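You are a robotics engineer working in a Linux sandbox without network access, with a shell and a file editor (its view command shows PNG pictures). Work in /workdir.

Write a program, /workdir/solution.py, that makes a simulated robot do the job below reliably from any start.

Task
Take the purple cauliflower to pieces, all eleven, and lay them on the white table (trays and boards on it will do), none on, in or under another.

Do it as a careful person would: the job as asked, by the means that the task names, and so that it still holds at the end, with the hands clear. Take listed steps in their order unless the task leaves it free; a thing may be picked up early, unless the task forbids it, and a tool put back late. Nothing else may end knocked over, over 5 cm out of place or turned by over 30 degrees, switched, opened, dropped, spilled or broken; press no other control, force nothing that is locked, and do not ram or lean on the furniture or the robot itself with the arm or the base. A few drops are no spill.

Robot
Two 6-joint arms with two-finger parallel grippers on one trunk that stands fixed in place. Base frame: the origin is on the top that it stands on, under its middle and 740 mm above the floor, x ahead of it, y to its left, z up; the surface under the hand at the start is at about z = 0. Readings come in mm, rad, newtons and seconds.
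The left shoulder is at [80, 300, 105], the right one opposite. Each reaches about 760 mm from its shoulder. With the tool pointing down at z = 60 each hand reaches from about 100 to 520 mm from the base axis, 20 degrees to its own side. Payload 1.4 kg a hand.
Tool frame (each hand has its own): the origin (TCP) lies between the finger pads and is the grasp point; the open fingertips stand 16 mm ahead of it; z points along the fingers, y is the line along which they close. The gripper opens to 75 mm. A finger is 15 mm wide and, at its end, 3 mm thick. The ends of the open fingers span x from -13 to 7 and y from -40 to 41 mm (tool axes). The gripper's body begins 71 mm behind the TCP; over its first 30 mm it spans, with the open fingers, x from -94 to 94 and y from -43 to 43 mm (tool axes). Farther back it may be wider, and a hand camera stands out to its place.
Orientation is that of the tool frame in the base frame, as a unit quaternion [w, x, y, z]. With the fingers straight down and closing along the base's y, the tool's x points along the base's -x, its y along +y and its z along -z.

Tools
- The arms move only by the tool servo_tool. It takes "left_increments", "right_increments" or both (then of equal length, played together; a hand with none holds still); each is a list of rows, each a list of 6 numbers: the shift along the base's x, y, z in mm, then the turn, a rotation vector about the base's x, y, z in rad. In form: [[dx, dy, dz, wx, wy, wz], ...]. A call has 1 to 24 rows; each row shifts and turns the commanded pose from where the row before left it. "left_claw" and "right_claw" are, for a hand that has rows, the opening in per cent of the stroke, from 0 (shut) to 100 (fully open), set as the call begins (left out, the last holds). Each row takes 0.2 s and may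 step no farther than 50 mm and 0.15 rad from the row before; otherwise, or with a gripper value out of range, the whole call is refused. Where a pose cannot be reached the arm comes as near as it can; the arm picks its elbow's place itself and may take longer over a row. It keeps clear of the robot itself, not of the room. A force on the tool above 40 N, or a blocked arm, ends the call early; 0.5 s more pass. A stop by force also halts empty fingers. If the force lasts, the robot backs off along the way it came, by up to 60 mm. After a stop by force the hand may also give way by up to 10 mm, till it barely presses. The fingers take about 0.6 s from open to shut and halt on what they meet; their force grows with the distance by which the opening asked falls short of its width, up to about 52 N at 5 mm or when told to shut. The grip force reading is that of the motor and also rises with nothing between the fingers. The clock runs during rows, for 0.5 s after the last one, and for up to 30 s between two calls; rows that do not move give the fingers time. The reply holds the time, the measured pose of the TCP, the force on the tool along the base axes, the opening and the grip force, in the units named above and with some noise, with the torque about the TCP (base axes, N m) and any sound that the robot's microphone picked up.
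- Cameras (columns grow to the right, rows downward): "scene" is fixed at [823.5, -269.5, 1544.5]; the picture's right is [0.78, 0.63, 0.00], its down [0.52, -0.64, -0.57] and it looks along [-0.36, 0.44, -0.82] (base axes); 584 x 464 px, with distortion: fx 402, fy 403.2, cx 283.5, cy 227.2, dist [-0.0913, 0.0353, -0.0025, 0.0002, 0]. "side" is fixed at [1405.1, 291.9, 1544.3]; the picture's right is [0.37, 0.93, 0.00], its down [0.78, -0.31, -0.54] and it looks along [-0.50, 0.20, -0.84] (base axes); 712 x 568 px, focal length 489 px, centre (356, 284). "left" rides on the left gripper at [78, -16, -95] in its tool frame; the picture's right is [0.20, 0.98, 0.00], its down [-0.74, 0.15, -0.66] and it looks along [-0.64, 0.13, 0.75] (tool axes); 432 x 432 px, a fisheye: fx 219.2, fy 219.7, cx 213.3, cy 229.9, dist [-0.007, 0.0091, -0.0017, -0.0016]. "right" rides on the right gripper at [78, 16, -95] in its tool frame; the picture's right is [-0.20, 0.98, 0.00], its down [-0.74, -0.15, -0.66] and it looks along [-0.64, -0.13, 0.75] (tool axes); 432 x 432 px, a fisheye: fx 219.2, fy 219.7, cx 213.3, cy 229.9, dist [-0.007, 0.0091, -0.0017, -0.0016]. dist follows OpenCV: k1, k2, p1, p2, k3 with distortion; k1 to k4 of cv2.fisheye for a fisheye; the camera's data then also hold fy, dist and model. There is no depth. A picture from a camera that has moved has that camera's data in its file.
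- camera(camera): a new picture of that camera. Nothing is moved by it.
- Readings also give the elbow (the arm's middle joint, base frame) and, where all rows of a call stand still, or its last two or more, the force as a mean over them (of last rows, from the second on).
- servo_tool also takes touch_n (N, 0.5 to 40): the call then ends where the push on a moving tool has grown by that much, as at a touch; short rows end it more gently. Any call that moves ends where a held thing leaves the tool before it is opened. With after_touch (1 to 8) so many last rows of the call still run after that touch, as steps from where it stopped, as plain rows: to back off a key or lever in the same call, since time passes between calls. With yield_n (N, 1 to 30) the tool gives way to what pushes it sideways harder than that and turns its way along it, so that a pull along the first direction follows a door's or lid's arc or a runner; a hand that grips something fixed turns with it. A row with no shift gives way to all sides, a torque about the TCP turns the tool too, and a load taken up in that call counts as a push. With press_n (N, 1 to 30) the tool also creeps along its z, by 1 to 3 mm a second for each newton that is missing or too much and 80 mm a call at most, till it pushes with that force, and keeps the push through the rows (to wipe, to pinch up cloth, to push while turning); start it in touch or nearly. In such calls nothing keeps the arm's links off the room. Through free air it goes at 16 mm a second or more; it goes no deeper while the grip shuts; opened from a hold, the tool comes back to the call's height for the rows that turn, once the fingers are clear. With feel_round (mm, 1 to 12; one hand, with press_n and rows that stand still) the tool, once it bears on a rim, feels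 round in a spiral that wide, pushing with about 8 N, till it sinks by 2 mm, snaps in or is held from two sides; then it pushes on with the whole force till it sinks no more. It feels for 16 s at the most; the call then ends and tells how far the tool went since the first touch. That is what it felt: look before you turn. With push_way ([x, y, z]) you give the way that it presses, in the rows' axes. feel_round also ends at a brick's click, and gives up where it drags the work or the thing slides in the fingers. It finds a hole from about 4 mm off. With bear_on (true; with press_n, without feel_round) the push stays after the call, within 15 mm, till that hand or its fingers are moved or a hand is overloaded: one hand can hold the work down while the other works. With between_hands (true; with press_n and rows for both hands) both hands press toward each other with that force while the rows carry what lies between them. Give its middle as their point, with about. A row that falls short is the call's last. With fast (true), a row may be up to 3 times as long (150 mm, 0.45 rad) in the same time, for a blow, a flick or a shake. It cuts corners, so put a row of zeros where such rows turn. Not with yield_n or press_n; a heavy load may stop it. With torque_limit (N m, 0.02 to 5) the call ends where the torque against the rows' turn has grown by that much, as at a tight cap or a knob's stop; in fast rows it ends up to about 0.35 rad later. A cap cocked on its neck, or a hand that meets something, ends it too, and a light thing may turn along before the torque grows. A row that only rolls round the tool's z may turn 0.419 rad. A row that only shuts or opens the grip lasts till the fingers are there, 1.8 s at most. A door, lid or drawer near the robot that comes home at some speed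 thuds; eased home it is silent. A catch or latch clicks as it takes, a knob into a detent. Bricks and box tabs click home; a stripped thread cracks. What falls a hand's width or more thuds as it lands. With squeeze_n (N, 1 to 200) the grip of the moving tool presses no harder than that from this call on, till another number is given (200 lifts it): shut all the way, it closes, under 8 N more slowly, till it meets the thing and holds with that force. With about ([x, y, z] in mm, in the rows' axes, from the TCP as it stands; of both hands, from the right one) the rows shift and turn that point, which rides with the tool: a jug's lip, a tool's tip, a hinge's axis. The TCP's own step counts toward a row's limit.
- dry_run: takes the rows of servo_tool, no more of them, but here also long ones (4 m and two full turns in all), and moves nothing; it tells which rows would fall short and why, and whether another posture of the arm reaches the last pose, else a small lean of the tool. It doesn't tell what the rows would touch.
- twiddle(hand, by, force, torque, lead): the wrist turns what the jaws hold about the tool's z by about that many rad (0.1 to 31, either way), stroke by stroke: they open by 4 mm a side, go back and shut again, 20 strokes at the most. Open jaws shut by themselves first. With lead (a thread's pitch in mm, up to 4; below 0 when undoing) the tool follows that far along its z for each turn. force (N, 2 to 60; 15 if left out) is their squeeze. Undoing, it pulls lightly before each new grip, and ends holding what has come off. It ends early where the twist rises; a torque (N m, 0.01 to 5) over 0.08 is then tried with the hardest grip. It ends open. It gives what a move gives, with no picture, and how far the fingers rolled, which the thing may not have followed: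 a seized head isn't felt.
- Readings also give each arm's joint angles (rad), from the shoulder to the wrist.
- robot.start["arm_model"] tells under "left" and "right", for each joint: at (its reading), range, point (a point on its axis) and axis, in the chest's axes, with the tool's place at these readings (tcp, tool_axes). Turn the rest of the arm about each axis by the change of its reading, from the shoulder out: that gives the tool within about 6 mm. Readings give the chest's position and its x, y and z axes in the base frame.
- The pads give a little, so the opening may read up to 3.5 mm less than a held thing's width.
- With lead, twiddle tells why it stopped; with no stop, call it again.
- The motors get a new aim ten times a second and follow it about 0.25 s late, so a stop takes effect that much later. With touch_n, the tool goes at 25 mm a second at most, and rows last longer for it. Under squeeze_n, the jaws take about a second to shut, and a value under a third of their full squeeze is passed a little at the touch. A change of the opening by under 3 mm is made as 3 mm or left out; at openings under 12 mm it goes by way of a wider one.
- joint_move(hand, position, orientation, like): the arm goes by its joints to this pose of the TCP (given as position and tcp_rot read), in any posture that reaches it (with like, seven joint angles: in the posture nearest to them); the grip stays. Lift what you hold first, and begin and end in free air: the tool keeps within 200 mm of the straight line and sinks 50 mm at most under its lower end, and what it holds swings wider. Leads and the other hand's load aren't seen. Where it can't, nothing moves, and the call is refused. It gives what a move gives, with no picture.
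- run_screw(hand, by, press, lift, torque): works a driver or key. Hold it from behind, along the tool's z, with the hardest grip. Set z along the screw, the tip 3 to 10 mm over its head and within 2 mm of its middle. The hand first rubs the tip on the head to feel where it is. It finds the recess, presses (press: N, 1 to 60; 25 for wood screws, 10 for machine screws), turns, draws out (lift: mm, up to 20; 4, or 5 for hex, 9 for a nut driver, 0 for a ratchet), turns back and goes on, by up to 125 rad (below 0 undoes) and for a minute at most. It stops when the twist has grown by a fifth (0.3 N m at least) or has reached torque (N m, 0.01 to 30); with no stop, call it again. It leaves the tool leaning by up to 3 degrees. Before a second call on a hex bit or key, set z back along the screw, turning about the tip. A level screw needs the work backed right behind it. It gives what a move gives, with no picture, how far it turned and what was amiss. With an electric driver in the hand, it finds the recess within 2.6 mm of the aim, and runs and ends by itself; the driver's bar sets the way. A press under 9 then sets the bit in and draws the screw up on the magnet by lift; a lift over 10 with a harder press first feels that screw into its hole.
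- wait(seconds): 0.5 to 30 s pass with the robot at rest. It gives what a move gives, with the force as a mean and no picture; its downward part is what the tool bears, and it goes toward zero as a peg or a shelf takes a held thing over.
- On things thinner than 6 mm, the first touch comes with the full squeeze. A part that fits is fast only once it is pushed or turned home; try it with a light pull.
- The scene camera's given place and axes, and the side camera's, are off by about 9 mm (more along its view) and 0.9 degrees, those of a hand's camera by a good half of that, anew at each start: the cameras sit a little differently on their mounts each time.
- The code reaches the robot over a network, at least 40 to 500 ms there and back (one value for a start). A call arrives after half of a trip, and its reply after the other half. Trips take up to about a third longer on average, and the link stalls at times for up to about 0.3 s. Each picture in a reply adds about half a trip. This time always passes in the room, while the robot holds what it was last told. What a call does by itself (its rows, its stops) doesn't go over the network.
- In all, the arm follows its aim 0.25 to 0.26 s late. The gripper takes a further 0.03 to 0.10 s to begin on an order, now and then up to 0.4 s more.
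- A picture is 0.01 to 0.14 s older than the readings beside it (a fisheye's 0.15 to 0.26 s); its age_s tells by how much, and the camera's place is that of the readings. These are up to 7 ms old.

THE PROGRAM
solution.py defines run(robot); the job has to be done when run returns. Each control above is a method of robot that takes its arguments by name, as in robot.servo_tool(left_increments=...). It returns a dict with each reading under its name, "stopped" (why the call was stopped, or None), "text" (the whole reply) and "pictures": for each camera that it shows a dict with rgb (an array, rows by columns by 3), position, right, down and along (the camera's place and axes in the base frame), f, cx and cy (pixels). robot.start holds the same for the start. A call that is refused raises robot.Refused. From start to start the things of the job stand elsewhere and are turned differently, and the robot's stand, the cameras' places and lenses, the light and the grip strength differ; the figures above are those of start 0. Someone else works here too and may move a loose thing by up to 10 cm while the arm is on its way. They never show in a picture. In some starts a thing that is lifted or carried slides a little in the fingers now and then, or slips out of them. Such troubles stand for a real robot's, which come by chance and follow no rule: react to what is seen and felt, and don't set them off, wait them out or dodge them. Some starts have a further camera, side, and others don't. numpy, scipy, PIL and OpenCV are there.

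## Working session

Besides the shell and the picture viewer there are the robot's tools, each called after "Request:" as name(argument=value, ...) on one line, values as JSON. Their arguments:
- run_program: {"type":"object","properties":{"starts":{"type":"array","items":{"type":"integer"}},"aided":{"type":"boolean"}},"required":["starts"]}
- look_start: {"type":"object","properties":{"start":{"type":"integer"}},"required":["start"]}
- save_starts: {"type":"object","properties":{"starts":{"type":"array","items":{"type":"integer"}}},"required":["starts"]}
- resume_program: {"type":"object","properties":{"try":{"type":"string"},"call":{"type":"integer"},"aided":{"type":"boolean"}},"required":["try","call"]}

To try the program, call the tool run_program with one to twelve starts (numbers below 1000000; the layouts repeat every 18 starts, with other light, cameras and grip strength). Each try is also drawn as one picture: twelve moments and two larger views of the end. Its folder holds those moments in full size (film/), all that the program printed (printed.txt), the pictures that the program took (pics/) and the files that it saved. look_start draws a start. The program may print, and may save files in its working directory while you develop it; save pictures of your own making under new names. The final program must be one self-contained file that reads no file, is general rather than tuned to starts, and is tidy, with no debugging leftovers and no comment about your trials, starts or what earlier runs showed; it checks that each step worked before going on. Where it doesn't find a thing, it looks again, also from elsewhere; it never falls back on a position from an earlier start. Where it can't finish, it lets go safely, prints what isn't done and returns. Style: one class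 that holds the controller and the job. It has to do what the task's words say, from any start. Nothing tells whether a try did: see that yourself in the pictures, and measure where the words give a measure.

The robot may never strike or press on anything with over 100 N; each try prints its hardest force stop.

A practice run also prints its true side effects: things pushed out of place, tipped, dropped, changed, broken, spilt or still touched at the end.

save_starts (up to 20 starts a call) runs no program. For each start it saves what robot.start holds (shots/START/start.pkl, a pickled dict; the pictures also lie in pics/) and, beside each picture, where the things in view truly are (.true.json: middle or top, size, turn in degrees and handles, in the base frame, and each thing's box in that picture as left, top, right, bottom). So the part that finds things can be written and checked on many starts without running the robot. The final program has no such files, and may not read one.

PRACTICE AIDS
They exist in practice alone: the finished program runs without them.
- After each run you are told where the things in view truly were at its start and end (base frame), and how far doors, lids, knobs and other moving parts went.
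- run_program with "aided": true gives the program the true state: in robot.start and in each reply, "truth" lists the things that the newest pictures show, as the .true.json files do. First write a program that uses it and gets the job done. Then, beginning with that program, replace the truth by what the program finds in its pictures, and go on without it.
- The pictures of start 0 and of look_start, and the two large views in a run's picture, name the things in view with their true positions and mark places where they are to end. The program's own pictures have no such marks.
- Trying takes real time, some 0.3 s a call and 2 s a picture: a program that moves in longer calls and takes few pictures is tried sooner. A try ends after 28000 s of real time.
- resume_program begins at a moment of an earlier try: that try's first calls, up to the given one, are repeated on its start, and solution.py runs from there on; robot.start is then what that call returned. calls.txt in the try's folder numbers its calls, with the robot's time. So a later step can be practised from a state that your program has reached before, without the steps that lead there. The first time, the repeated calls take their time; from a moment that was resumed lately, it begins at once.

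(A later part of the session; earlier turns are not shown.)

```bash
cd /workdir && ls && ls src dev && wc -l src/* dev/*.py && cat dev/b.sh && cat src/head.py src/geom.py src/arm.py
```

```text
dev
pics
runs
shots
solution.py
src
start0
tmp
dev:
an1.py
an2.py
an3.py
an4.py
an5.py
an6.py
b.sh
base.py
build.sh
c0.pkl
c0D.pkl
c0_B.pkl
c0_B1.pkl
c0_Din.pkl
c0_Dpop.pkl
c0_noD.pkl
c0_noDB.pkl
cells.pkl
dome.pkl
e1.py
e10.py
e11.py
e12.py
e13.py
e14.py
e15.py
e16.py
e17.py
e18.py
e19.py
e2.py
e20.py
e21.py
e22.py
e23.py
e24.py
e25.py
e26.py
e27.py
e28.py
e29.py
e3.py
e30.py
e31.py
e4.py
e5.py
e6.py
e7.py
e8.py
e9.py
f1.py
f2.py
f3.py
fake.py
geo.py
hull.pkl
hull.py
kin.py
lastpics.sh
lib.py
lib2.py
load.py
mktab.py
mktab2.py
model.py
mont.py
pr.sh
s12_J.pkl
s2_A.pkl
s2_A2.pkl
s2_B.pkl
s2_DE.pkl
s2_Drim.pkl
s2_hold.pkl
s2_noB.pkl
s2_over.pkl
s2_over2.pkl
s2_pop.pkl
s2_pry.pkl
s_B.pkl
s_B2.pkl
s_B8.pkl
s_D.pkl
s_hold.pkl
s_hold7.pkl
src_v1
st1.py
st2.py
st3.py
st4.py
stereo.pkl
t1.py
t2.py
tab.pkl
top.py
views4.pkl
views_all.pkl
vis.py
w184.pkl
w435.pkl
ws.py
x.py

src:
arm.py
ctl.py
find.py
geom.py
grips.py
head.py
shape.py
tables.py
vision.py
   107 src/arm.py
   210 src/ctl.py
    90 src/find.py
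    69 src/geom.py
    57 src/grips.py
    12 src/head.py
    85 src/shape.py
    99 src/tables.py
   183 src/vision.py
    22 dev/an1.py
    31 dev/an2.py
    16 dev/an3.py
    18 dev/an4.py
    14 dev/an5.py
    18 dev/an6.py
     5 dev/base.py
    18 dev/e1.py
    13 dev/e10.py
    27 dev/e11.py
    24 dev/e12.py
    14 dev/e13.py
    59 dev/e14.py
    28 dev/e15.py
    18 dev/e16.py
    10 dev/e17.py
    25 dev/e18.py
    14 dev/e19.py
    37 dev/e2.py
    22 dev/e20.py
    17 dev/e21.py
    10 dev/e22.py
    19 dev/e23.py
    21 dev/e24.py
    21 dev/e25.py
    23 dev/e26.py
    13 dev/e27.py
    21 dev/e28.py
    20 dev/e29.py
    23 dev/e3.py
    20 dev/e30.py
    24 dev/e31.py
    28 dev/e4.py
    15 dev/e5.py
    12 dev/e6.py
    13 dev/e7.py
    12 dev/e8.py
    20 dev/e9.py
     8 dev/f1.py
    13 dev/f2.py
     9 dev/f3.py
     5 dev/fake.py
    11 dev/geo.py
    28 dev/hull.py
    40 dev/kin.py
    63 dev/lib.py
   103 dev/lib2.py
    28 dev/load.py
    29 dev/mktab.py
    27 dev/mktab2.py
    20 dev/model.py
    15 dev/mont.py
    32 dev/st1.py
    20 dev/st2.py
    73 dev/st3.py
    28 dev/st4.py
    13 dev/t1.py
     5 dev/t2.py
    17 dev/top.py
    96 dev/vis.py
    35 dev/ws.py
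   123 dev/x.py
  2518 total
#!/bin/bash
cd /workdir/src; cat head.py tables.py geom.py shape.py vision.py find.py arm.py grips.py ctl.py > ../solution.py; cd ../dev; cat x.py "$@" >> ../solution.py
"""Takes the purple cauliflower to pieces and lays them apart on the table."""
import functools
from types import SimpleNamespace

import cv2
import numpy as np
from scipy import ndimage
from scipy.optimize import least_squares
from scipy.spatial import ConvexHull
from scipy.spatial.distance import cdist
from scipy.spatial.transform import Rotation



# ---------------------------------------------------------------- geometry

X, Y, Z = np.eye(3)
inv = np.linalg.inv
norm = np.linalg.norm


def unit(v):
    v = np.asarray(v, float)
    return v / (norm(v, axis=-1, keepdims=True) + 1e-12)


def dot(a, b):
    return (a * b).sum(-1)


def rot(vector):
    return Rotation.from_rotvec(vector).as_matrix()


def rotvec(matrix):
    return Rotation.from_matrix(matrix[..., :3, :3]).as_rotvec()


def pose(position=(0, 0, 0), axes=np.eye(3)):
    T = np.zeros(np.broadcast_shapes(np.shape(position)[:-1], np.shape(axes)[:-2]) + (4, 4))
    T[..., :3, :3], T[..., :3, 3], T[..., 3, 3] = axes, position, 1
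    return T


def frame(z, y):
    """Axes with the given z, and y as near to the given one as can be."""
    z = unit(z)
    y = unit(y - z * dot(y, z)[..., None])
    return np.stack([np.cross(y, z), y, z + 0 * y], -1)


def square(axes):
    u, _, v = np.linalg.svd(np.asarray(axes, float))
    return u @ v


def apply(T, points):
    """Carries one point or a list of points by one pose or by each of a list of poses."""
    points = np.asarray(points, float)
    shift = T[..., None, :3, 3] if T.ndim > 2 and points.ndim > 1 else T[..., :3, 3]
    return points @ np.swapaxes(T[..., :3, :3], -1, -2) + shift


def about(point, turn):
    """The motion that turns round a point by a rotation vector."""
    R = rot(turn)
    return pose(point - R @ point, R)


def between(A, B, share):
    turn = rotvec(B[:3, :3] @ A[:3, :3].T)
    return pose(A[:3, 3] + share * (B[:3, 3] - A[:3, 3]), rot(share * turn) @ A[:3, :3])


def apart(A, B):
    """Distance and angle between two poses."""
    return norm(A[:3, 3] - B[:3, 3]), norm(rotvec(B[:3, :3] @ A[:3, :3].T))


def back(T, distance):
    return T @ pose(-distance * Z)


# ---------------------------------------------------------------- the arms

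HANDS = ('left', 'right')
JOINTS = [0, 1, 3, 4, 5, 6]
STIFFNESS = np.array([80e3, 80e3, 80e3, 10e3, 10e3, 10e3])  # N mm for each rad that a joint is off its aim
TIP = np.array([2.0, 0, 16])
FLIP = pose(axes=rot(np.pi * Z))


def make_arm(model, chest):
    axes = unit(np.array(model['axis'])[JOINTS]) @ chest[:3, :3].T
    points = apply(chest, np.array(model['point'])[JOINTS])
    tool = chest @ pose(model['tcp'], square(np.array(model['tool_axes']).T))
    wrist = points[5] + axes[5] * dot(points[4] - points[5], axes[5])
    arm = SimpleNamespace(
        home=np.array(model['at'])[JOINTS], limits=np.array(model['range'])[JOINTS].T, axes=axes, points=points, tool=tool,
        cross=np.array([np.cross(np.eye(3), axis) for axis in axes]), wrist=apply(inv(tool), wrist),
        lengths=norm(np.diff(np.vstack([points[1:4], wrist]), axis=0), axis=1))
    arm.zero = bearings(arm, tool)
    arm.signs = np.sign(np.diag(bearings(arm, forward(arm, arm.home + 0.1 * np.eye(6))[0]) - arm.zero))
    return arm


def forward(arm, angles):
    """The tool's pose, and a point and the direction of each joint's axis, for one posture or many."""
    change = (angles - arm.home)[..., None, None]
    turns = np.eye(3) + np.sin(change) * arm.cross + (1 - np.cos(change)) * (arm.cross @ arm.cross)
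    R, shift, points, axes = np.eye(3), 0, np.empty(angles.shape + (3,)), np.empty(angles.shape + (3,))
    for i in range(6):
        points[..., i, :], axes[..., i, :] = R @ arm.points[i] + shift, R @ arm.axes[i]
        R = R @ turns[..., i, :, :]
        shift = points[..., i, :] - R @ arm.points[i]
    return pose(shift, R) @ arm.tool, points, axes


def bearings(arm, T):
    """The six angles that a pose of the tool asks of an ideal arm; the elbow is overstretched if it is too far."""
    wrist, z = apply(T, arm.wrist) - arm.points[0], T[..., :3, 2]
    ahead = unit(wrist * [1, 1, 0])
    aside = np.cross(Z, ahead)
    hand = unit(z - aside * dot(z, aside)[..., None])
    upper, fore, short = arm.lengths
    shoulder = arm.points[1] - arm.points[0]
    out = dot(wrist - short * hand, ahead) - norm(shoulder[:2])
    up = wrist[..., 2] - short * hand[..., 2] - shoulder[2]
    bend = np.arccos(np.clip((out ** 2 + up ** 2 - upper ** 2 - fore ** 2) / (2 * upper * fore), -1, 1))
    lift = np.arctan2(up, out) + np.arctan2(fore * np.sin(bend), upper + fore * np.cos(bend))
    pitch = np.arctan2(dot(hand, ahead), -hand[..., 2]) - lift + bend
    hinge = np.cross(aside, hand)
    roll = np.arctan2(dot(T[..., :3, 1], hinge), dot(T[..., :3, 0], hinge))
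    return np.stack([np.arctan2(ahead[..., 1], ahead[..., 0]), lift, np.where(bend > 0.45, bend, -9), pitch,
                     np.arcsin(dot(z, aside).clip(-1, 1)), roll], -1)


def posture(arm, T):
    """Rough joint angles for one pose or many, and how far inside their limits they lie."""
    angles = arm.home + arm.signs * (bearings(arm, T) - arm.zero)
    return angles, np.minimum(angles - arm.limits[0] - [0, 0, 0, 0, 0.2, 0], arm.limits[1] - [0, 0, 0, 0, 0.2, 0] - angles).min(-1)


def jacobian(T, points, axes):
    return np.vstack([np.cross(axes, T[:3, 3] - points).T, axes.T])


def inverse(arm, goal, angles, margin=0.03):
    """Joint angles for a pose of the tool, sought from the given ones; None if there are none."""
    scale = np.repeat([1.0, 200.0], 3)
    for _ in range(40):
        T, points, axes = forward(arm, angles)
        miss = np.r_[goal[:3, 3] - T[:3, 3], rotvec(goal[:3, :3] @ T[:3, :3].T)] * scale
        if norm(miss) < 0.1:
            return angles
        J = jacobian(T, points, axes) * scale[:, None]
        step = np.linalg.solve(J.T @ J + 25 * np.eye(6), J.T @ miss)
        angles = np.clip(angles + step * min(1, 0.4 / np.abs(step).max()), arm.limits[0] + margin, arm.limits[1] - margin)
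    return None


def strain(arm, angles, point, force):
    """How far the joints' aims must lie ahead for the hand to exert a force at a point (both in the base frame)."""
    _, points, axes = forward(arm, angles)
    return dot(np.cross(axes, point[..., None, :] - points), force[..., None, :]) / STIFFNESS


def finger_points(gap):
    """Points on the two fingers, in the tool's frame."""
    outline = np.array([(7, 16), (2, 16), (-3, 16), (8, 6), (-2, 6), (-12, 6), (9, -5), (-6, -5), (-21, -4), (11, -18),
                        (-10, -20), (-31, -15), (-40, -25), (11, -32), (-60, -38), (-30, -45), (11, -60), (-95, -54)], float)
    thick = np.interp(-outline[:, 1], [-16, 8, 42, 70], [3, 5, 28, 15])
    points = np.vstack([np.c_[outline[:, 0], side * (1e-3 + share * thick), outline[:, 1]] for side in (-1, 1) for share in (0, 1)])
    return points + np.sign(points * Y) * np.asarray(gap)[..., None, None] / 2


def palm_points(camera):
    """Points on the rest of a gripper, with its camera."""
    ring = np.radians(np.arange(0, 360, 45))
    points = [[(x, y, z) for x in (-90, -55, -22, 10) for y in (-50, 0, 50) for z in (-82, -65)]]
    points += [np.c_[36 * np.cos(ring) - 44.5, 36 * np.sin(ring), np.full(8, z)] for z in (-100, -135, -170, -205)]
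    points.append([camera * share + (1 - share) * np.array([10, 0, -110]) for share in (0, 0.35, 0.7)])
    points.append([camera + [2 + x, y, z - 5] for x in (-14, 14) for y in (-14, 14) for z in (-14, 14)])
    return np.vstack(points)


def hand_points(gap, camera):
    return np.vstack([finger_points(gap), palm_points(camera)])
```

```bash
cd /workdir && cat src/ctl.py src/grips.py dev/x.py
```

```text
# ---------------------------------------------------------------- the controller and the job

class Trouble(Exception):
    """A step did not work."""


class Cook:
    """Drives both arms and does the job."""

    def __init__(self, robot):
        self.robot = robot
        self.now = dict(robot.start)
        self.random = np.random.default_rng(0)
        chest = pose(self.now['chest position'], np.array(self.now['chest axes']).T)
        self.arm = {hand: make_arm(self.now['arm_model'][hand], chest) for hand in HANDS}
        self.aim = {hand: self.tool(hand) for hand in HANDS}
        self.nominal = {hand: inv(self.tool(hand)) @ make_view(self.now['pictures'][hand]).pose for hand in HANDS}
        self.mount = dict(self.nominal)
        self.mounts = {hand: [] for hand in HANDS}
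        self.parts = FLORETS + CORE
        self.head = {}  # the head's pose by each arm's own readings
        self.board = {}  # and that of the board's top
        self.pops = 0

    # -- readings

    def tool(self, hand):
        w, x, y, z = self.now[hand + '_tcp_rot']
        return pose(self.now[hand + '_position'], Rotation.from_quat([x, y, z, w]).as_matrix())

    def angles(self, hand):
        return np.array(self.now[hand + '_joint angles'])[JOINTS]

    def gap(self, hand):
        return self.now[hand + '_finger_gap']

    def force(self, hand):
        return np.array(self.now.get(hand + '_mean force', self.now[hand + '_contact_force']))

    def call(self, control, **arguments):
        reply = getattr(self.robot, control)(**arguments)
        if control == 'servo_tool':
            self.now = {key: value for key, value in self.now.items() if 'mean' not in key}
        self.now.update(reply)
        self.pops += reply['text'].count('pop')
        return reply

    # -- moving

    def play(self, paths, rest=0, **options):
        """Takes hands through lists of poses, together. False if the move was stopped."""
        length = max(map(len, paths.values()))
        paths = {hand: [self.aim[hand]] + list(path) + [path[-1]] * (length - len(path) + rest)
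                 for hand, path in paths.items()}
        rows = {hand: [] for hand in paths}
        for i in range(length + rest):
            count = int(max(max(np.array(apart(*path[i:i + 2])) / [48, 0.145]) for path in paths.values())) + 1
            for hand, path in paths.items():
                A, B = path[i:i + 2]
                rows[hand] += [(np.r_[B[:3, 3] - A[:3, 3], rotvec(B[:3, :3] @ A[:3, :3].T)] / count).tolist()] * count
        for first in range(0, max(map(len, rows.values())), 24):
            chunk = {hand + '_increments': rows[hand][first:first + 24] for hand in paths}
            if self.call('servo_tool', **chunk, **options)['stopped']:
                self.aim.update({hand: self.tool(hand) for hand in paths})
                return False
        self.aim.update({hand: path[-1] for hand, path in paths.items()})
        return True

    def line(self, hand, goal, step=20, rest=1, **options):
        distance, angle = apart(self.aim[hand], goal)
        count = int(max(distance / step, angle / 0.12)) + 1
        return self.play({hand: [between(self.aim[hand], goal, (i + 1) / count) for i in range(count)]}, rest, **options)

    def offset(self, hand, goal):
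        """The aim that would bring the tool from where it is to a goal, the sag staying as it is."""
        now, aim = self.tool(hand), self.aim[hand]
        return pose(aim[:3, 3] + goal[:3, 3] - now[:3, 3], goal[:3, :3] @ now[:3, :3].T @ aim[:3, :3])

    def settle(self, hand, goal, within_mm=1.0, tries=4, **options):
        for _ in range(tries):
            distance, angle = apart(self.tool(hand), goal)
            if distance < within_mm and angle < 0.02:
                break
            self.line(hand, between(self.aim[hand], self.offset(hand, goal), 0.9), 8, **options)

    def sag(self, hand):
        """How far each joint is from its aim."""
        aim, now = (inverse(self.arm[hand], T, self.angles(hand), 0) for T in (self.aim[hand], self.tool(hand)))
        return np.zeros(6) if aim is None or now is None else aim - now

    def loaded(self, hand, goal, force, point, sag):
        """The aim at which the tool, held back at a goal, pushes with a force at one of its points."""
        angles = inverse(self.arm[hand], goal, self.angles(hand), -0.3)
        if angles is None:
            raise Trouble('a pose is out of reach')
        T, points, axes = forward(self.arm[hand], angles)
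        return forward(self.arm[hand], angles + sag + np.cross(axes, apply(T, point) - points) @ force / STIFFNESS)[0]

    def jaws(self, hand, gap, rows=4, **options):
        return self.play({hand: [self.aim[hand]] * rows}, **{hand + '_claw': float(np.clip(gap / 0.75, 0, 100))}, **options)

    def body(self, hand, angles, gap=75):
        """Points on a hand, and the middle line of its arm."""
        T, joints, _ = forward(self.arm[hand], angles)
        links = np.vstack([np.linspace(a, b, 6) for a, b in zip(joints[1:], joints[2:])])
        return apply(T, hand_points(gap, self.nominal[hand][:3, 3])), links

    def clearance(self, hand, angles, others, gap=75, floor=0):
        """The least room between an arm in a posture and the table, the robot itself and the head."""
        points, links = self.body(hand, angles, gap)
        shoulder = self.arm[hand].points[0]
        room = [points[:, 2].min() - floor, links[6:, 2].min() - 58,
                norm(points[:, :2] - [10, 0], axis=1).min() - 60, norm(links[:, :2] - [10, 0], axis=1).min() - 100,
                norm(points - np.c_[np.tile(shoulder[:2], (len(points), 1)), points[:, 2].clip(0, 130)], axis=1).min() - 75,
                cdist(points, links[:8]).min() - 50, cdist(points, others[0]).min() - 22, cdist(links, others[1]).min() - 90,
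                cdist(points, others[1]).min() - 50, cdist(links, others[0]).min() - 50]
        if self.head:
            local = apply(inv(self.head.get(hand, next(iter(self.head.values())))), points)
            near = local[norm(local - HEART, axis=1) < 130]
            room += [distance_to(SHAPE.bodies[name], near).min(initial=99) for name in self.parts]
        return min(room)

    def others(self, hand):
        other = HANDS[hand == 'left']
        return self.body(other, self.angles(other), self.gap(other))

    def solve(self, hand, goal):
        """Joint angles for a pose of the tool; None if it is out of reach."""
        arm = self.arm[hand]
        for seed in (self.angles(hand), arm.home, arm.home + 1.6 * np.eye(6)[5], arm.home - 1.6 * np.eye(6)[5]):
            angles = inverse(arm, goal, seed)
            if angles is not None:
                return angles
        return None

    def travel(self, hand, goal, **options):
        """Takes a hand to a pose through free air, by its joints."""
        arm, others = self.arm[hand], self.others(hand)
        first = inverse(arm, self.aim[hand], self.angles(hand))
        first, last = self.angles(hand) if first is None else first, self.solve(hand, goal)
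        if last is None:
            raise Trouble('a pose is out of reach')

        def steps(way, size):
            return np.vstack([np.linspace(a, b, int(np.abs(b - a).max() / size) + 2)[1:] for a, b in zip(way, way[1:])])

        def room(angles):
            return self.clearance(hand, angles, others, floor=55)

        ends = room(first), room(last)
        for attempt in range(200):
            via = (first + last) / 2 + self.random.normal(0, min(0.1 + attempt / 100, 0.6), 6) * (attempt > 0)
            way = steps([first, np.clip(via, arm.limits[0] + 0.03, arm.limits[1] - 0.03), last], 0.075)
            if all(room(angles) > min(15, *[end - 3 + 40 * norm(angles - at) for end, at in zip(ends, (first, last))])
                   for angles in way):
                if not self.play({hand: [forward(arm, angles)[0] for angles in way[:-1]] + [goal]}, 2, **options):
                    raise Trouble('the arm was stopped on its way')
                return
        raise Trouble('no free way')

    # -- seeing

    def picture(self, hand):
        """A new picture from a hand, and the pose of its camera."""
        view = make_view(self.call('camera', camera=hand)['pictures'][hand])
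        if self.gap(hand) > 70 and len(self.mounts[hand]) < 3:
            mount = true_mount(view, self.nominal[hand], self.gap(hand))
            if mount is not None:
                self.mounts[hand].append(mount)
                self.mount[hand] = min(self.mounts[hand][::-1], key=lambda a: sum(apart(a, b)[0] for b in self.mounts[hand]))
        return view, view.pose @ inv(self.nominal[hand]) @ self.mount[hand]

    def eye_pose(self, hand, target, distance):
        """A free pose from which a hand's camera looks down at a point."""
        others, choices = self.others(hand), []
        toward = unit((target - self.arm[hand].points[0]) * [1, 1, 0])
        for swing in np.radians([0, 30, -30, 60, -60]):
            for lean in np.radians([25, 10, 40, 55]):
                ahead = rot(swing * Z) @ toward
                along = np.sin(lean) * ahead - np.cos(lean) * Z
                axes = frame(along, -ahead)
                goal = pose(target - distance * along, axes @ rot(-0.3 * X)) @ inv(self.nominal[hand])
                angles = inverse(self.arm[hand], goal, self.arm[hand].home)
                if angles is not None:
                    choices.append((min(self.clearance(hand, angles, others, floor=55), 25), goal))
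                    if choices[-1][0] == 25:
                        return goal
        if not choices or max(room for room, _ in choices) < 5:
            raise Trouble('no place to look from')
        return max(choices, key=lambda choice: choice[0])[1]

    def follow(self, hand, slack=(10.0, 0.08)):
        """Looks at the head where it is expected and notes where it is. False if it is not seen there."""
        view, camera = self.picture(hand)
        head, board = self.head[hand], self.board.get(hand)
        if board is not None:
            P = inv(head) @ board
            board = head @ pose(P[:3, 3] * [1, 1, 0], rot(np.arctan2(P[1, 0], P[0, 0]) * Z))
        T, B, score = track(view, inv(camera) @ head, None if board is None else inv(camera) @ board, self.parts, slack)
        if score < 0.6 and blobs(view, 150):
            fit = recognise(view, camera, blobs(view, 150)[0], self.parts, [head], board)
            T, B, score = max((T, B, score), fit, key=lambda item: item[2])
        if score > 0.45:
            self.head[hand] = camera @ T
            if B is not None:
                self.board[hand] = camera @ B
        self.seen = view, T, score
        return score > 0.45


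# ---------------------------------------------------------------- grips, in the head's frame

GRID_CORNER, GRID_STEP = np.array([-70.0, -110, -24]), 2.0
PAD = np.array([(x, 0, z) for z, edge in ((15, -3), (11, -7), (7, -11), (3, -14), (-2, -19), (-8, -24), (-16, -31))
                for x in np.linspace(7, edge, 4)])


@functools.lru_cache(None)
def distance_grid(name):
    cells = GRID_CORNER + GRID_STEP * np.moveaxis(np.indices((90, 68, 68)), 0, -1)
    return np.array([distance_to(SHAPE.bodies[name], layer) for layer in cells], np.float32)


def room_in(parts, points):
    """How far points lie from the nearest of some parts, up to 22 mm."""
    grid = functools.reduce(np.minimum, map(distance_grid, parts), np.full((90, 68, 68), 22, np.float32))
    return ndimage.map_coordinates(grid, np.moveaxis((points - GRID_CORNER) / GRID_STEP, -1, 0), order=1, cval=22)


def close_on(name, T):
    """What the pads of tools at T meet when they shut on a part.

    Returns the poses centred on it, its widths, the worse slope under the two pads, and where the pads touch it."""
    planes = SHAPE.bodies[name].planes
    height, slope = apply(T, PAD) @ planes[:, :3].T + planes[:, 3], (T[:, :3, 1] @ planes[:, :3].T)[:, None]
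    crossing = -height / np.where(np.abs(slope) < 1e-6, 1e-6, slope)
    far, near = np.where(slope > -1e-6, crossing, 999), np.where(slope > -1e-6, 999, -crossing)
    hit, sides, slopes, touches = far.min(2) + near.min(2) > 0, [], [], []
    for reach in (far, near):
        out = np.where(hit, reach.min(2), -999)
        share = np.exp(out - out.max(1, keepdims=True))
        share /= share.sum(1, keepdims=True)
        sides.append(out.max(1))
        slopes.append(np.arccos(np.abs(dot(unit((planes[reach.argmin(2), :3] * share[..., None]).sum(1)), T[:, :3, 1])).clip(0, 1)))
        touches.append(share @ PAD)
    return T @ pose(np.outer(sides[0] - sides[1], Y) / 2), sides[0] + sides[1], np.maximum(*slopes), np.stack(touches, 1)


def free_grips(name, parts, random, spread=0.35, count=2500):
    """Grips round a floret for which no finger has to be worked into a seam: poses, openings and faults, best first."""
    axis, body = SHAPE.axis[name], SHAPE.bodies[name]
    R = frame(-axis + random.normal(0, spread, (count, 3)), random.normal(size=(count, 3)))
    centre = HEART + axis * (dot(body.middle - HEART, axis) - 4) + random.normal(0, 4, (count, 3))
    T = pose(centre - R @ [-4, 0, 3], R)
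    T, width, slope, touch = (np.concatenate(column) for column in zip(*(close_on(name, some) for some in np.array_split(T, 10))))
    rest = parts.replace(name, '')
    room = np.min([room_in(rest, apply(back(T, way), finger_points(width + extra))).min(1)
                   for way, extra in ((0, 0), (0, 14), (12, 14), (25, 14))], 0)
    depth = TIP[2] - touch[..., 2].max(1)
    skew = norm(touch[:, 0] - touch[:, 1], axis=1) / width.clip(1, None)
    fault = ((slope / 0.3) ** 2 + (skew / 0.3) ** 2 + (np.maximum(0, 14 - depth) / 4) ** 2 + (np.maximum(0, 5 - room) / 2.5) ** 2
             + (T[:, :3, 1] @ axis / 0.3) ** 2 + 1 + T[:, :3, 2] @ axis)
    good = np.flatnonzero((width > 15) & (width < 60) & (room > 0.5) & (fault < 8))
    good = good[np.argsort(fault[good])]
    return T[good], width[good], fault[good]
import pickle
np.set_printoptions(suppress=True,precision=1,linewidth=200)
def Mtruth(r):
    c=[t for t in r['truth'] if t['name']=='purple cauliflower'][0];return pose(c['centre'],rot(np.radians(c['yaw'])*Z))@pose([0,19.5,-19.5])
def sounds(r): return ' '.join(l for l in r['text'].split('\n') if not l.startswith(('left','right','chest','time')))[:70]
class Dev(Cook):
    def __init__(s,robot,state=None):
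        s.n=0
        if state:
            s.__dict__.update(pickle.load(open('/workdir/dev/%s.pkl'%state,'rb')));s.robot=robot;s.now.update({k:v for k,v in robot.start.items() if k!='pictures'})
        else: Cook.__init__(s,robot)
    def call(s,control,**a):
        s.n+=1;r=Cook.call(s,control,**a)
        if r.get('stopped'): print('STOP',r['stopped'][:90])
        return r
    def keep(s,name):
        pickle.dump({k:v for k,v in s.__dict__.items() if k not in('robot','seen')},open('/workdir/dev/%s.pkl'%name,'wb'));print('KEEP',name,'call',s.n)
    def st(s,tag,h,see=True):
        snd=sounds(s.now)
        if see: s.follow(h);s.shot(tag)
        T=inv(s.head[h])@s.tool(h);gp=s.gap(h);Rm=s.head[h][:3,:3].T
        print(tag,'tips',apply(T,TIP-Y*(gp/2+1.5)),apply(T,TIP+Y*(gp/2+1.5)),'z',T[:3,2].round(2).tolist(),'g%.1f/%.0f'%(gp,s.now[h+'_gripper_force']),'F',(Rm@s.force(h)).round(),'a%.2f'%s.seen[2] if see else '',snd)
    def place(s,h,tip2,z,y,gap):
        "tool poses (in M) with the finger on the +y side at tip2"
        R=frame(z,y);c=np.array(tip2,float)-R[:,1]*(gap/2+1.5);out=[]
        for A in(R,R@rot(np.pi*Z)):
            G=pose(c-A@TIP,A);q=s.solve(h,s.head[h]@back(G,30));q2=s.solve(h,s.head[h]@G)
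            if q is not None and q2 is not None: out.append((min(s.clearance(h,q,s.others(h),gap),12)-np.abs(q-s.arm[h].home).sum(),G))
        return max(out,key=lambda o:o[0])[1]
    def near(s,h,G,gap,d=(30,8)):
        s.travel(h,s.head[h]@back(G,d[0]+15),**{h+'_claw':gap/0.75});s.follow(h)
        for k in d:
            s.settle(h,s.head[h]@back(G,k),1.0,2);s.follow(h,(4,0.04))
        s.settle(h,s.head[h]@back(G,d[-1]),0.7,3)
    def wiggle(s,h,axis,amp,n=2,**o):
        A=s.aim[h];p=apply(A,TIP);w=A[:3,:3]@axis
        return s.play({h:[about(p,w*amp*k)@A for k in[1,0,-1,0]*n]},2,**o)
    def press(s,h,F,way,rows=3,**o):
        return s.play({h:[s.aim[h]]*rows},press_n=F,push_way=list(way),**o)
    def odd(s,h):
        t=s.call('camera',camera=h).get('truth',[])
        print([(x['name'][7:10],np.round(x['centre']).astype(int).tolist()) for x in t if 'purple' in x['name']])
    def turn_plan(s,h,tip2,y,gap,goal):
        "grip and planar path that brings the head nearest to goal"
        H=s.head[h];c=np.array([20,-37,0.]);p0,p1=apply(H,c),apply(goal,c);ang=rotvec(goal[:3,:3]@H[:3,:3].T)[2];best=(-1,);oth=s.others(h)
        for lx in(0,.15,-.15,.3,-.3,.45,-.45):
          for ly in(.15,0,.3):
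            R=frame([lx,ly,-1],y);cc=np.array(tip2,float)-R[:,1]*(gap/2+1.5)
            for A in(R,R@rot(np.pi*Z)):
                G=pose(cc-A@TIP,A);q=s.solve(h,H@back(G,45))
                if q is None: continue
                n=0;path=[]
                for k in np.linspace(0,1,13):
                    Mo=pose((p1-p0)*[k,k,0])@about(p0,ang*k*Z);q=inverse(s.arm[h],Mo@H@back(G,25),q)
                    if q is None: break
                    n=k;path.append(Mo)
                sc=n-0.05*abs(lx)-0.05*abs(ly-.15)
                if sc>best[0]: best=(sc,G,path)
        return best
    def shot(s,text='',size=135,zoom=1.4):
        view,T,a=s.seen;mask=render(view,T,s.parts)[0];im=view.soft.clip(0,255).astype(np.uint8)[...,::-1].copy()
        c=project(view,apply(T,np.mean([SHAPE.bodies[n].middle for n in s.parts],0))).astype(int).clip(0,431)
        cut=lambda a,i:cv2.resize(cv2.copyMakeBorder(a,size,size,size,size,0)[c[1]:c[1]+2*size,c[0]:c[0]+2*size],None,fx=zoom,fy=zoom,interpolation=i)
        im=cut(im,cv2.INTER_CUBIC);m=cut(mask,cv2.INTER_LINEAR)
        cv2.drawContours(im,cv2.findContours((m>0.5).astype(np.uint8),cv2.RETR_LIST,cv2.CHAIN_APPROX_NONE)[0],-1,(0,255,0),1)
        cv2.putText(im,'%s %.2f'%(text,a),(3,14),0,0.5,(0,0,255),1);SHOTS.append(im)
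SHOTS=[]
def end(cols=4,last=12):
    ims=SHOTS[-last:]
    while ims and len(ims)%cols: ims.append(0*ims[0])
    if ims: cv2.imwrite('/workdir/tmp/m.png',np.vstack([np.hstack(ims[i:i+cols]) for i in range(0,len(ims),cols)]))
    print('\n'*2500)
def tau(g,h):
    T,p,a=forward(g.arm[h],g.angles(h));return -jacobian(T,p,a).T@np.r_[g.force(h),1000*np.array(g.now[h+'_moment'])]/1000
class W:
    def __init__(w,g,h,name,S,z,y,width,lead=1.5):
        w.g,w.h,w.name=g,h,name;gap=min(75,width+8);R=frame(z,y);w.G=G=g.place(h,np.array(S)+lead*R[:,1],z,y,gap);w.p0=g.pops;w.side=np.sign(G[:3,1]@R[:,1])
        g.near(h,G,gap);w.sag=g.sag(h);w.R=(g.head[h]@G)[:3,:3];w.up=g.head[h][:3,2]
        g.line(h,g.offset(h,g.head[h]@G),4);w.push(5,T=g.head[h]@G);g.st(name+' press',h)
    def tip(w): return TIP+w.side*Y*(w.g.gap(w.h)/2+1.5)
    def push(w,F,amp=0,n=2,way=None,T=None,axis=Y,**o):
        g,h=w.g,w.h;T=g.tool(h) if T is None else T;t=w.tip();p=apply(T,t);T=pose(p-w.R@t,w.R);f=-w.up*F if way is None else g.head[h][:3,:3]@unit(way)*F
        ks=[0]+[1,0,-1,0]*n if amp else [0]
        return g.play({h:[g.loaded(h,about(p,w.R@axis*amp*k)@T,f,t,w.sag) for k in ks]},2,**o)
    def run(w,Fs=(12,16,18,20,22,24),sq=7,amp=0.14,way=None,tilts=(0,0,.1,.1,.1,.1)):
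        g,h=w.g,w.h
        g.jaws(h,0,8,squeeze_n=sq);g.st('shut',h)
        for F,t in zip(Fs,tilts):
            w.tilt(t);w.push(F,amp,way=way);g.st('wig%d'%F,h)
            if g.pops>w.p0: return True
            if g.gap(h)<8: break
        return False
    def away(w,slot):
        g,h,name=w.g,w.h,w.name
        w.R=g.tool(h)[:3,:3];w.push(0);g.jaws(h,0,4,squeeze_n=12);H=g.head[h];u=H[:3,:3]@SHAPE.axis[name]
        g.parts=g.parts.replace(name,'');A=pose(u*12+4*Z)@g.aim[h];g.play({h:[pose(-u*6)@A,A,pose(unit(u+Z)*30)@A]},2);g.st('out',h)
        T=g.tool(h);z=unit(unit((np.array([*slot,0])-g.arm[h].points[0])*[1,1,0])*0.3-Z)
        for a in(0,1,-1,2,-2):
            G=pose([*slot,48],frame(z,rot(a*.7*Z)@T[:3,1]))
            if g.solve(h,back(G,60)) is not None: break
        g.travel(h,back(G,60));g.line(h,G);print('lay gap',g.gap(h));g.jaws(h,75,4);g.line(h,back(G,60))
    def keep(w,name): w.g.w={k:v for k,v in w.__dict__.items() if k!='g'};w.g.keep(name)
    def tilt(w,a):
        "positive: the fingertips swing toward finger 1's side"
        w.R=w.R@rot(a*w.side*X)
def again(robot,name):
    g=Dev(robot,name);w=W.__new__(W);w.__dict__.update(g.w);w.g=g;return g,w
NOM=dict(zip('KABCDEFGHIJ',[[436,103,31],[498,108,30],[487,105,55],[488,82,33],[461,104,71],[467,81,56],[464,65,32],[435,95,67],[438,69,38],[417,98,55],[419,80,35]]))
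def tr(g):
    t=[x for x in g.now.get('truth',[]) if 'purple' in x['name']]
    print('   ',' '.join('%d,%d,%d/%d'%(*x['centre'],x['yaw']) for x in t))
def rel(g):
    "offsets of the pieces from their seats, by a rigid fit"
    t=[x for x in g.now.get('truth',[]) if 'purple' in x['name']]
    if len(t)<11: print('    only',len(t));return
    P=np.array([x['centre'] for x in t],float);N=np.array(list(NOM.values()),float);w=np.array([k in g.parts for k in NOM])*1.0;w0=w.copy()
    for _ in range(12):
        a,b=np.average(N,0,w),np.average(P,0,w);R=Rotation.align_vectors(P-b,N-a,w)[0].as_matrix();d=(P-b)@R-(N-a);w=w0/(1+(norm(d,axis=1)/1.0)**2)
    d=d@rot(np.radians(4)*Z)
    print('    tilt %.0f z%.0f'%(np.degrees(np.arccos(R[2,2])),P[0,2]),' '.join('%s%s/%d'%(k,v.round().astype(int).tolist(),x['yaw']-t[0]['yaw']) for k,v,x in zip(NOM,d,t) if k in g.parts and (norm(v)>1.5 or abs(x['yaw']-t[0]['yaw'])>1)))
def out(w,d=25):
    g,h=w.g,w.h;u=-g.tool(h)[:3,2];A=g.aim[h];p=apply(A,TIP)
    g.play({h:[pose(u*(i+1)*d/16)@about(p,A[:3,:3]@(Y*.12*np.sin(i*np.pi/2)))@A for i in range(13)]+[pose(u*d)@A]},2)
```

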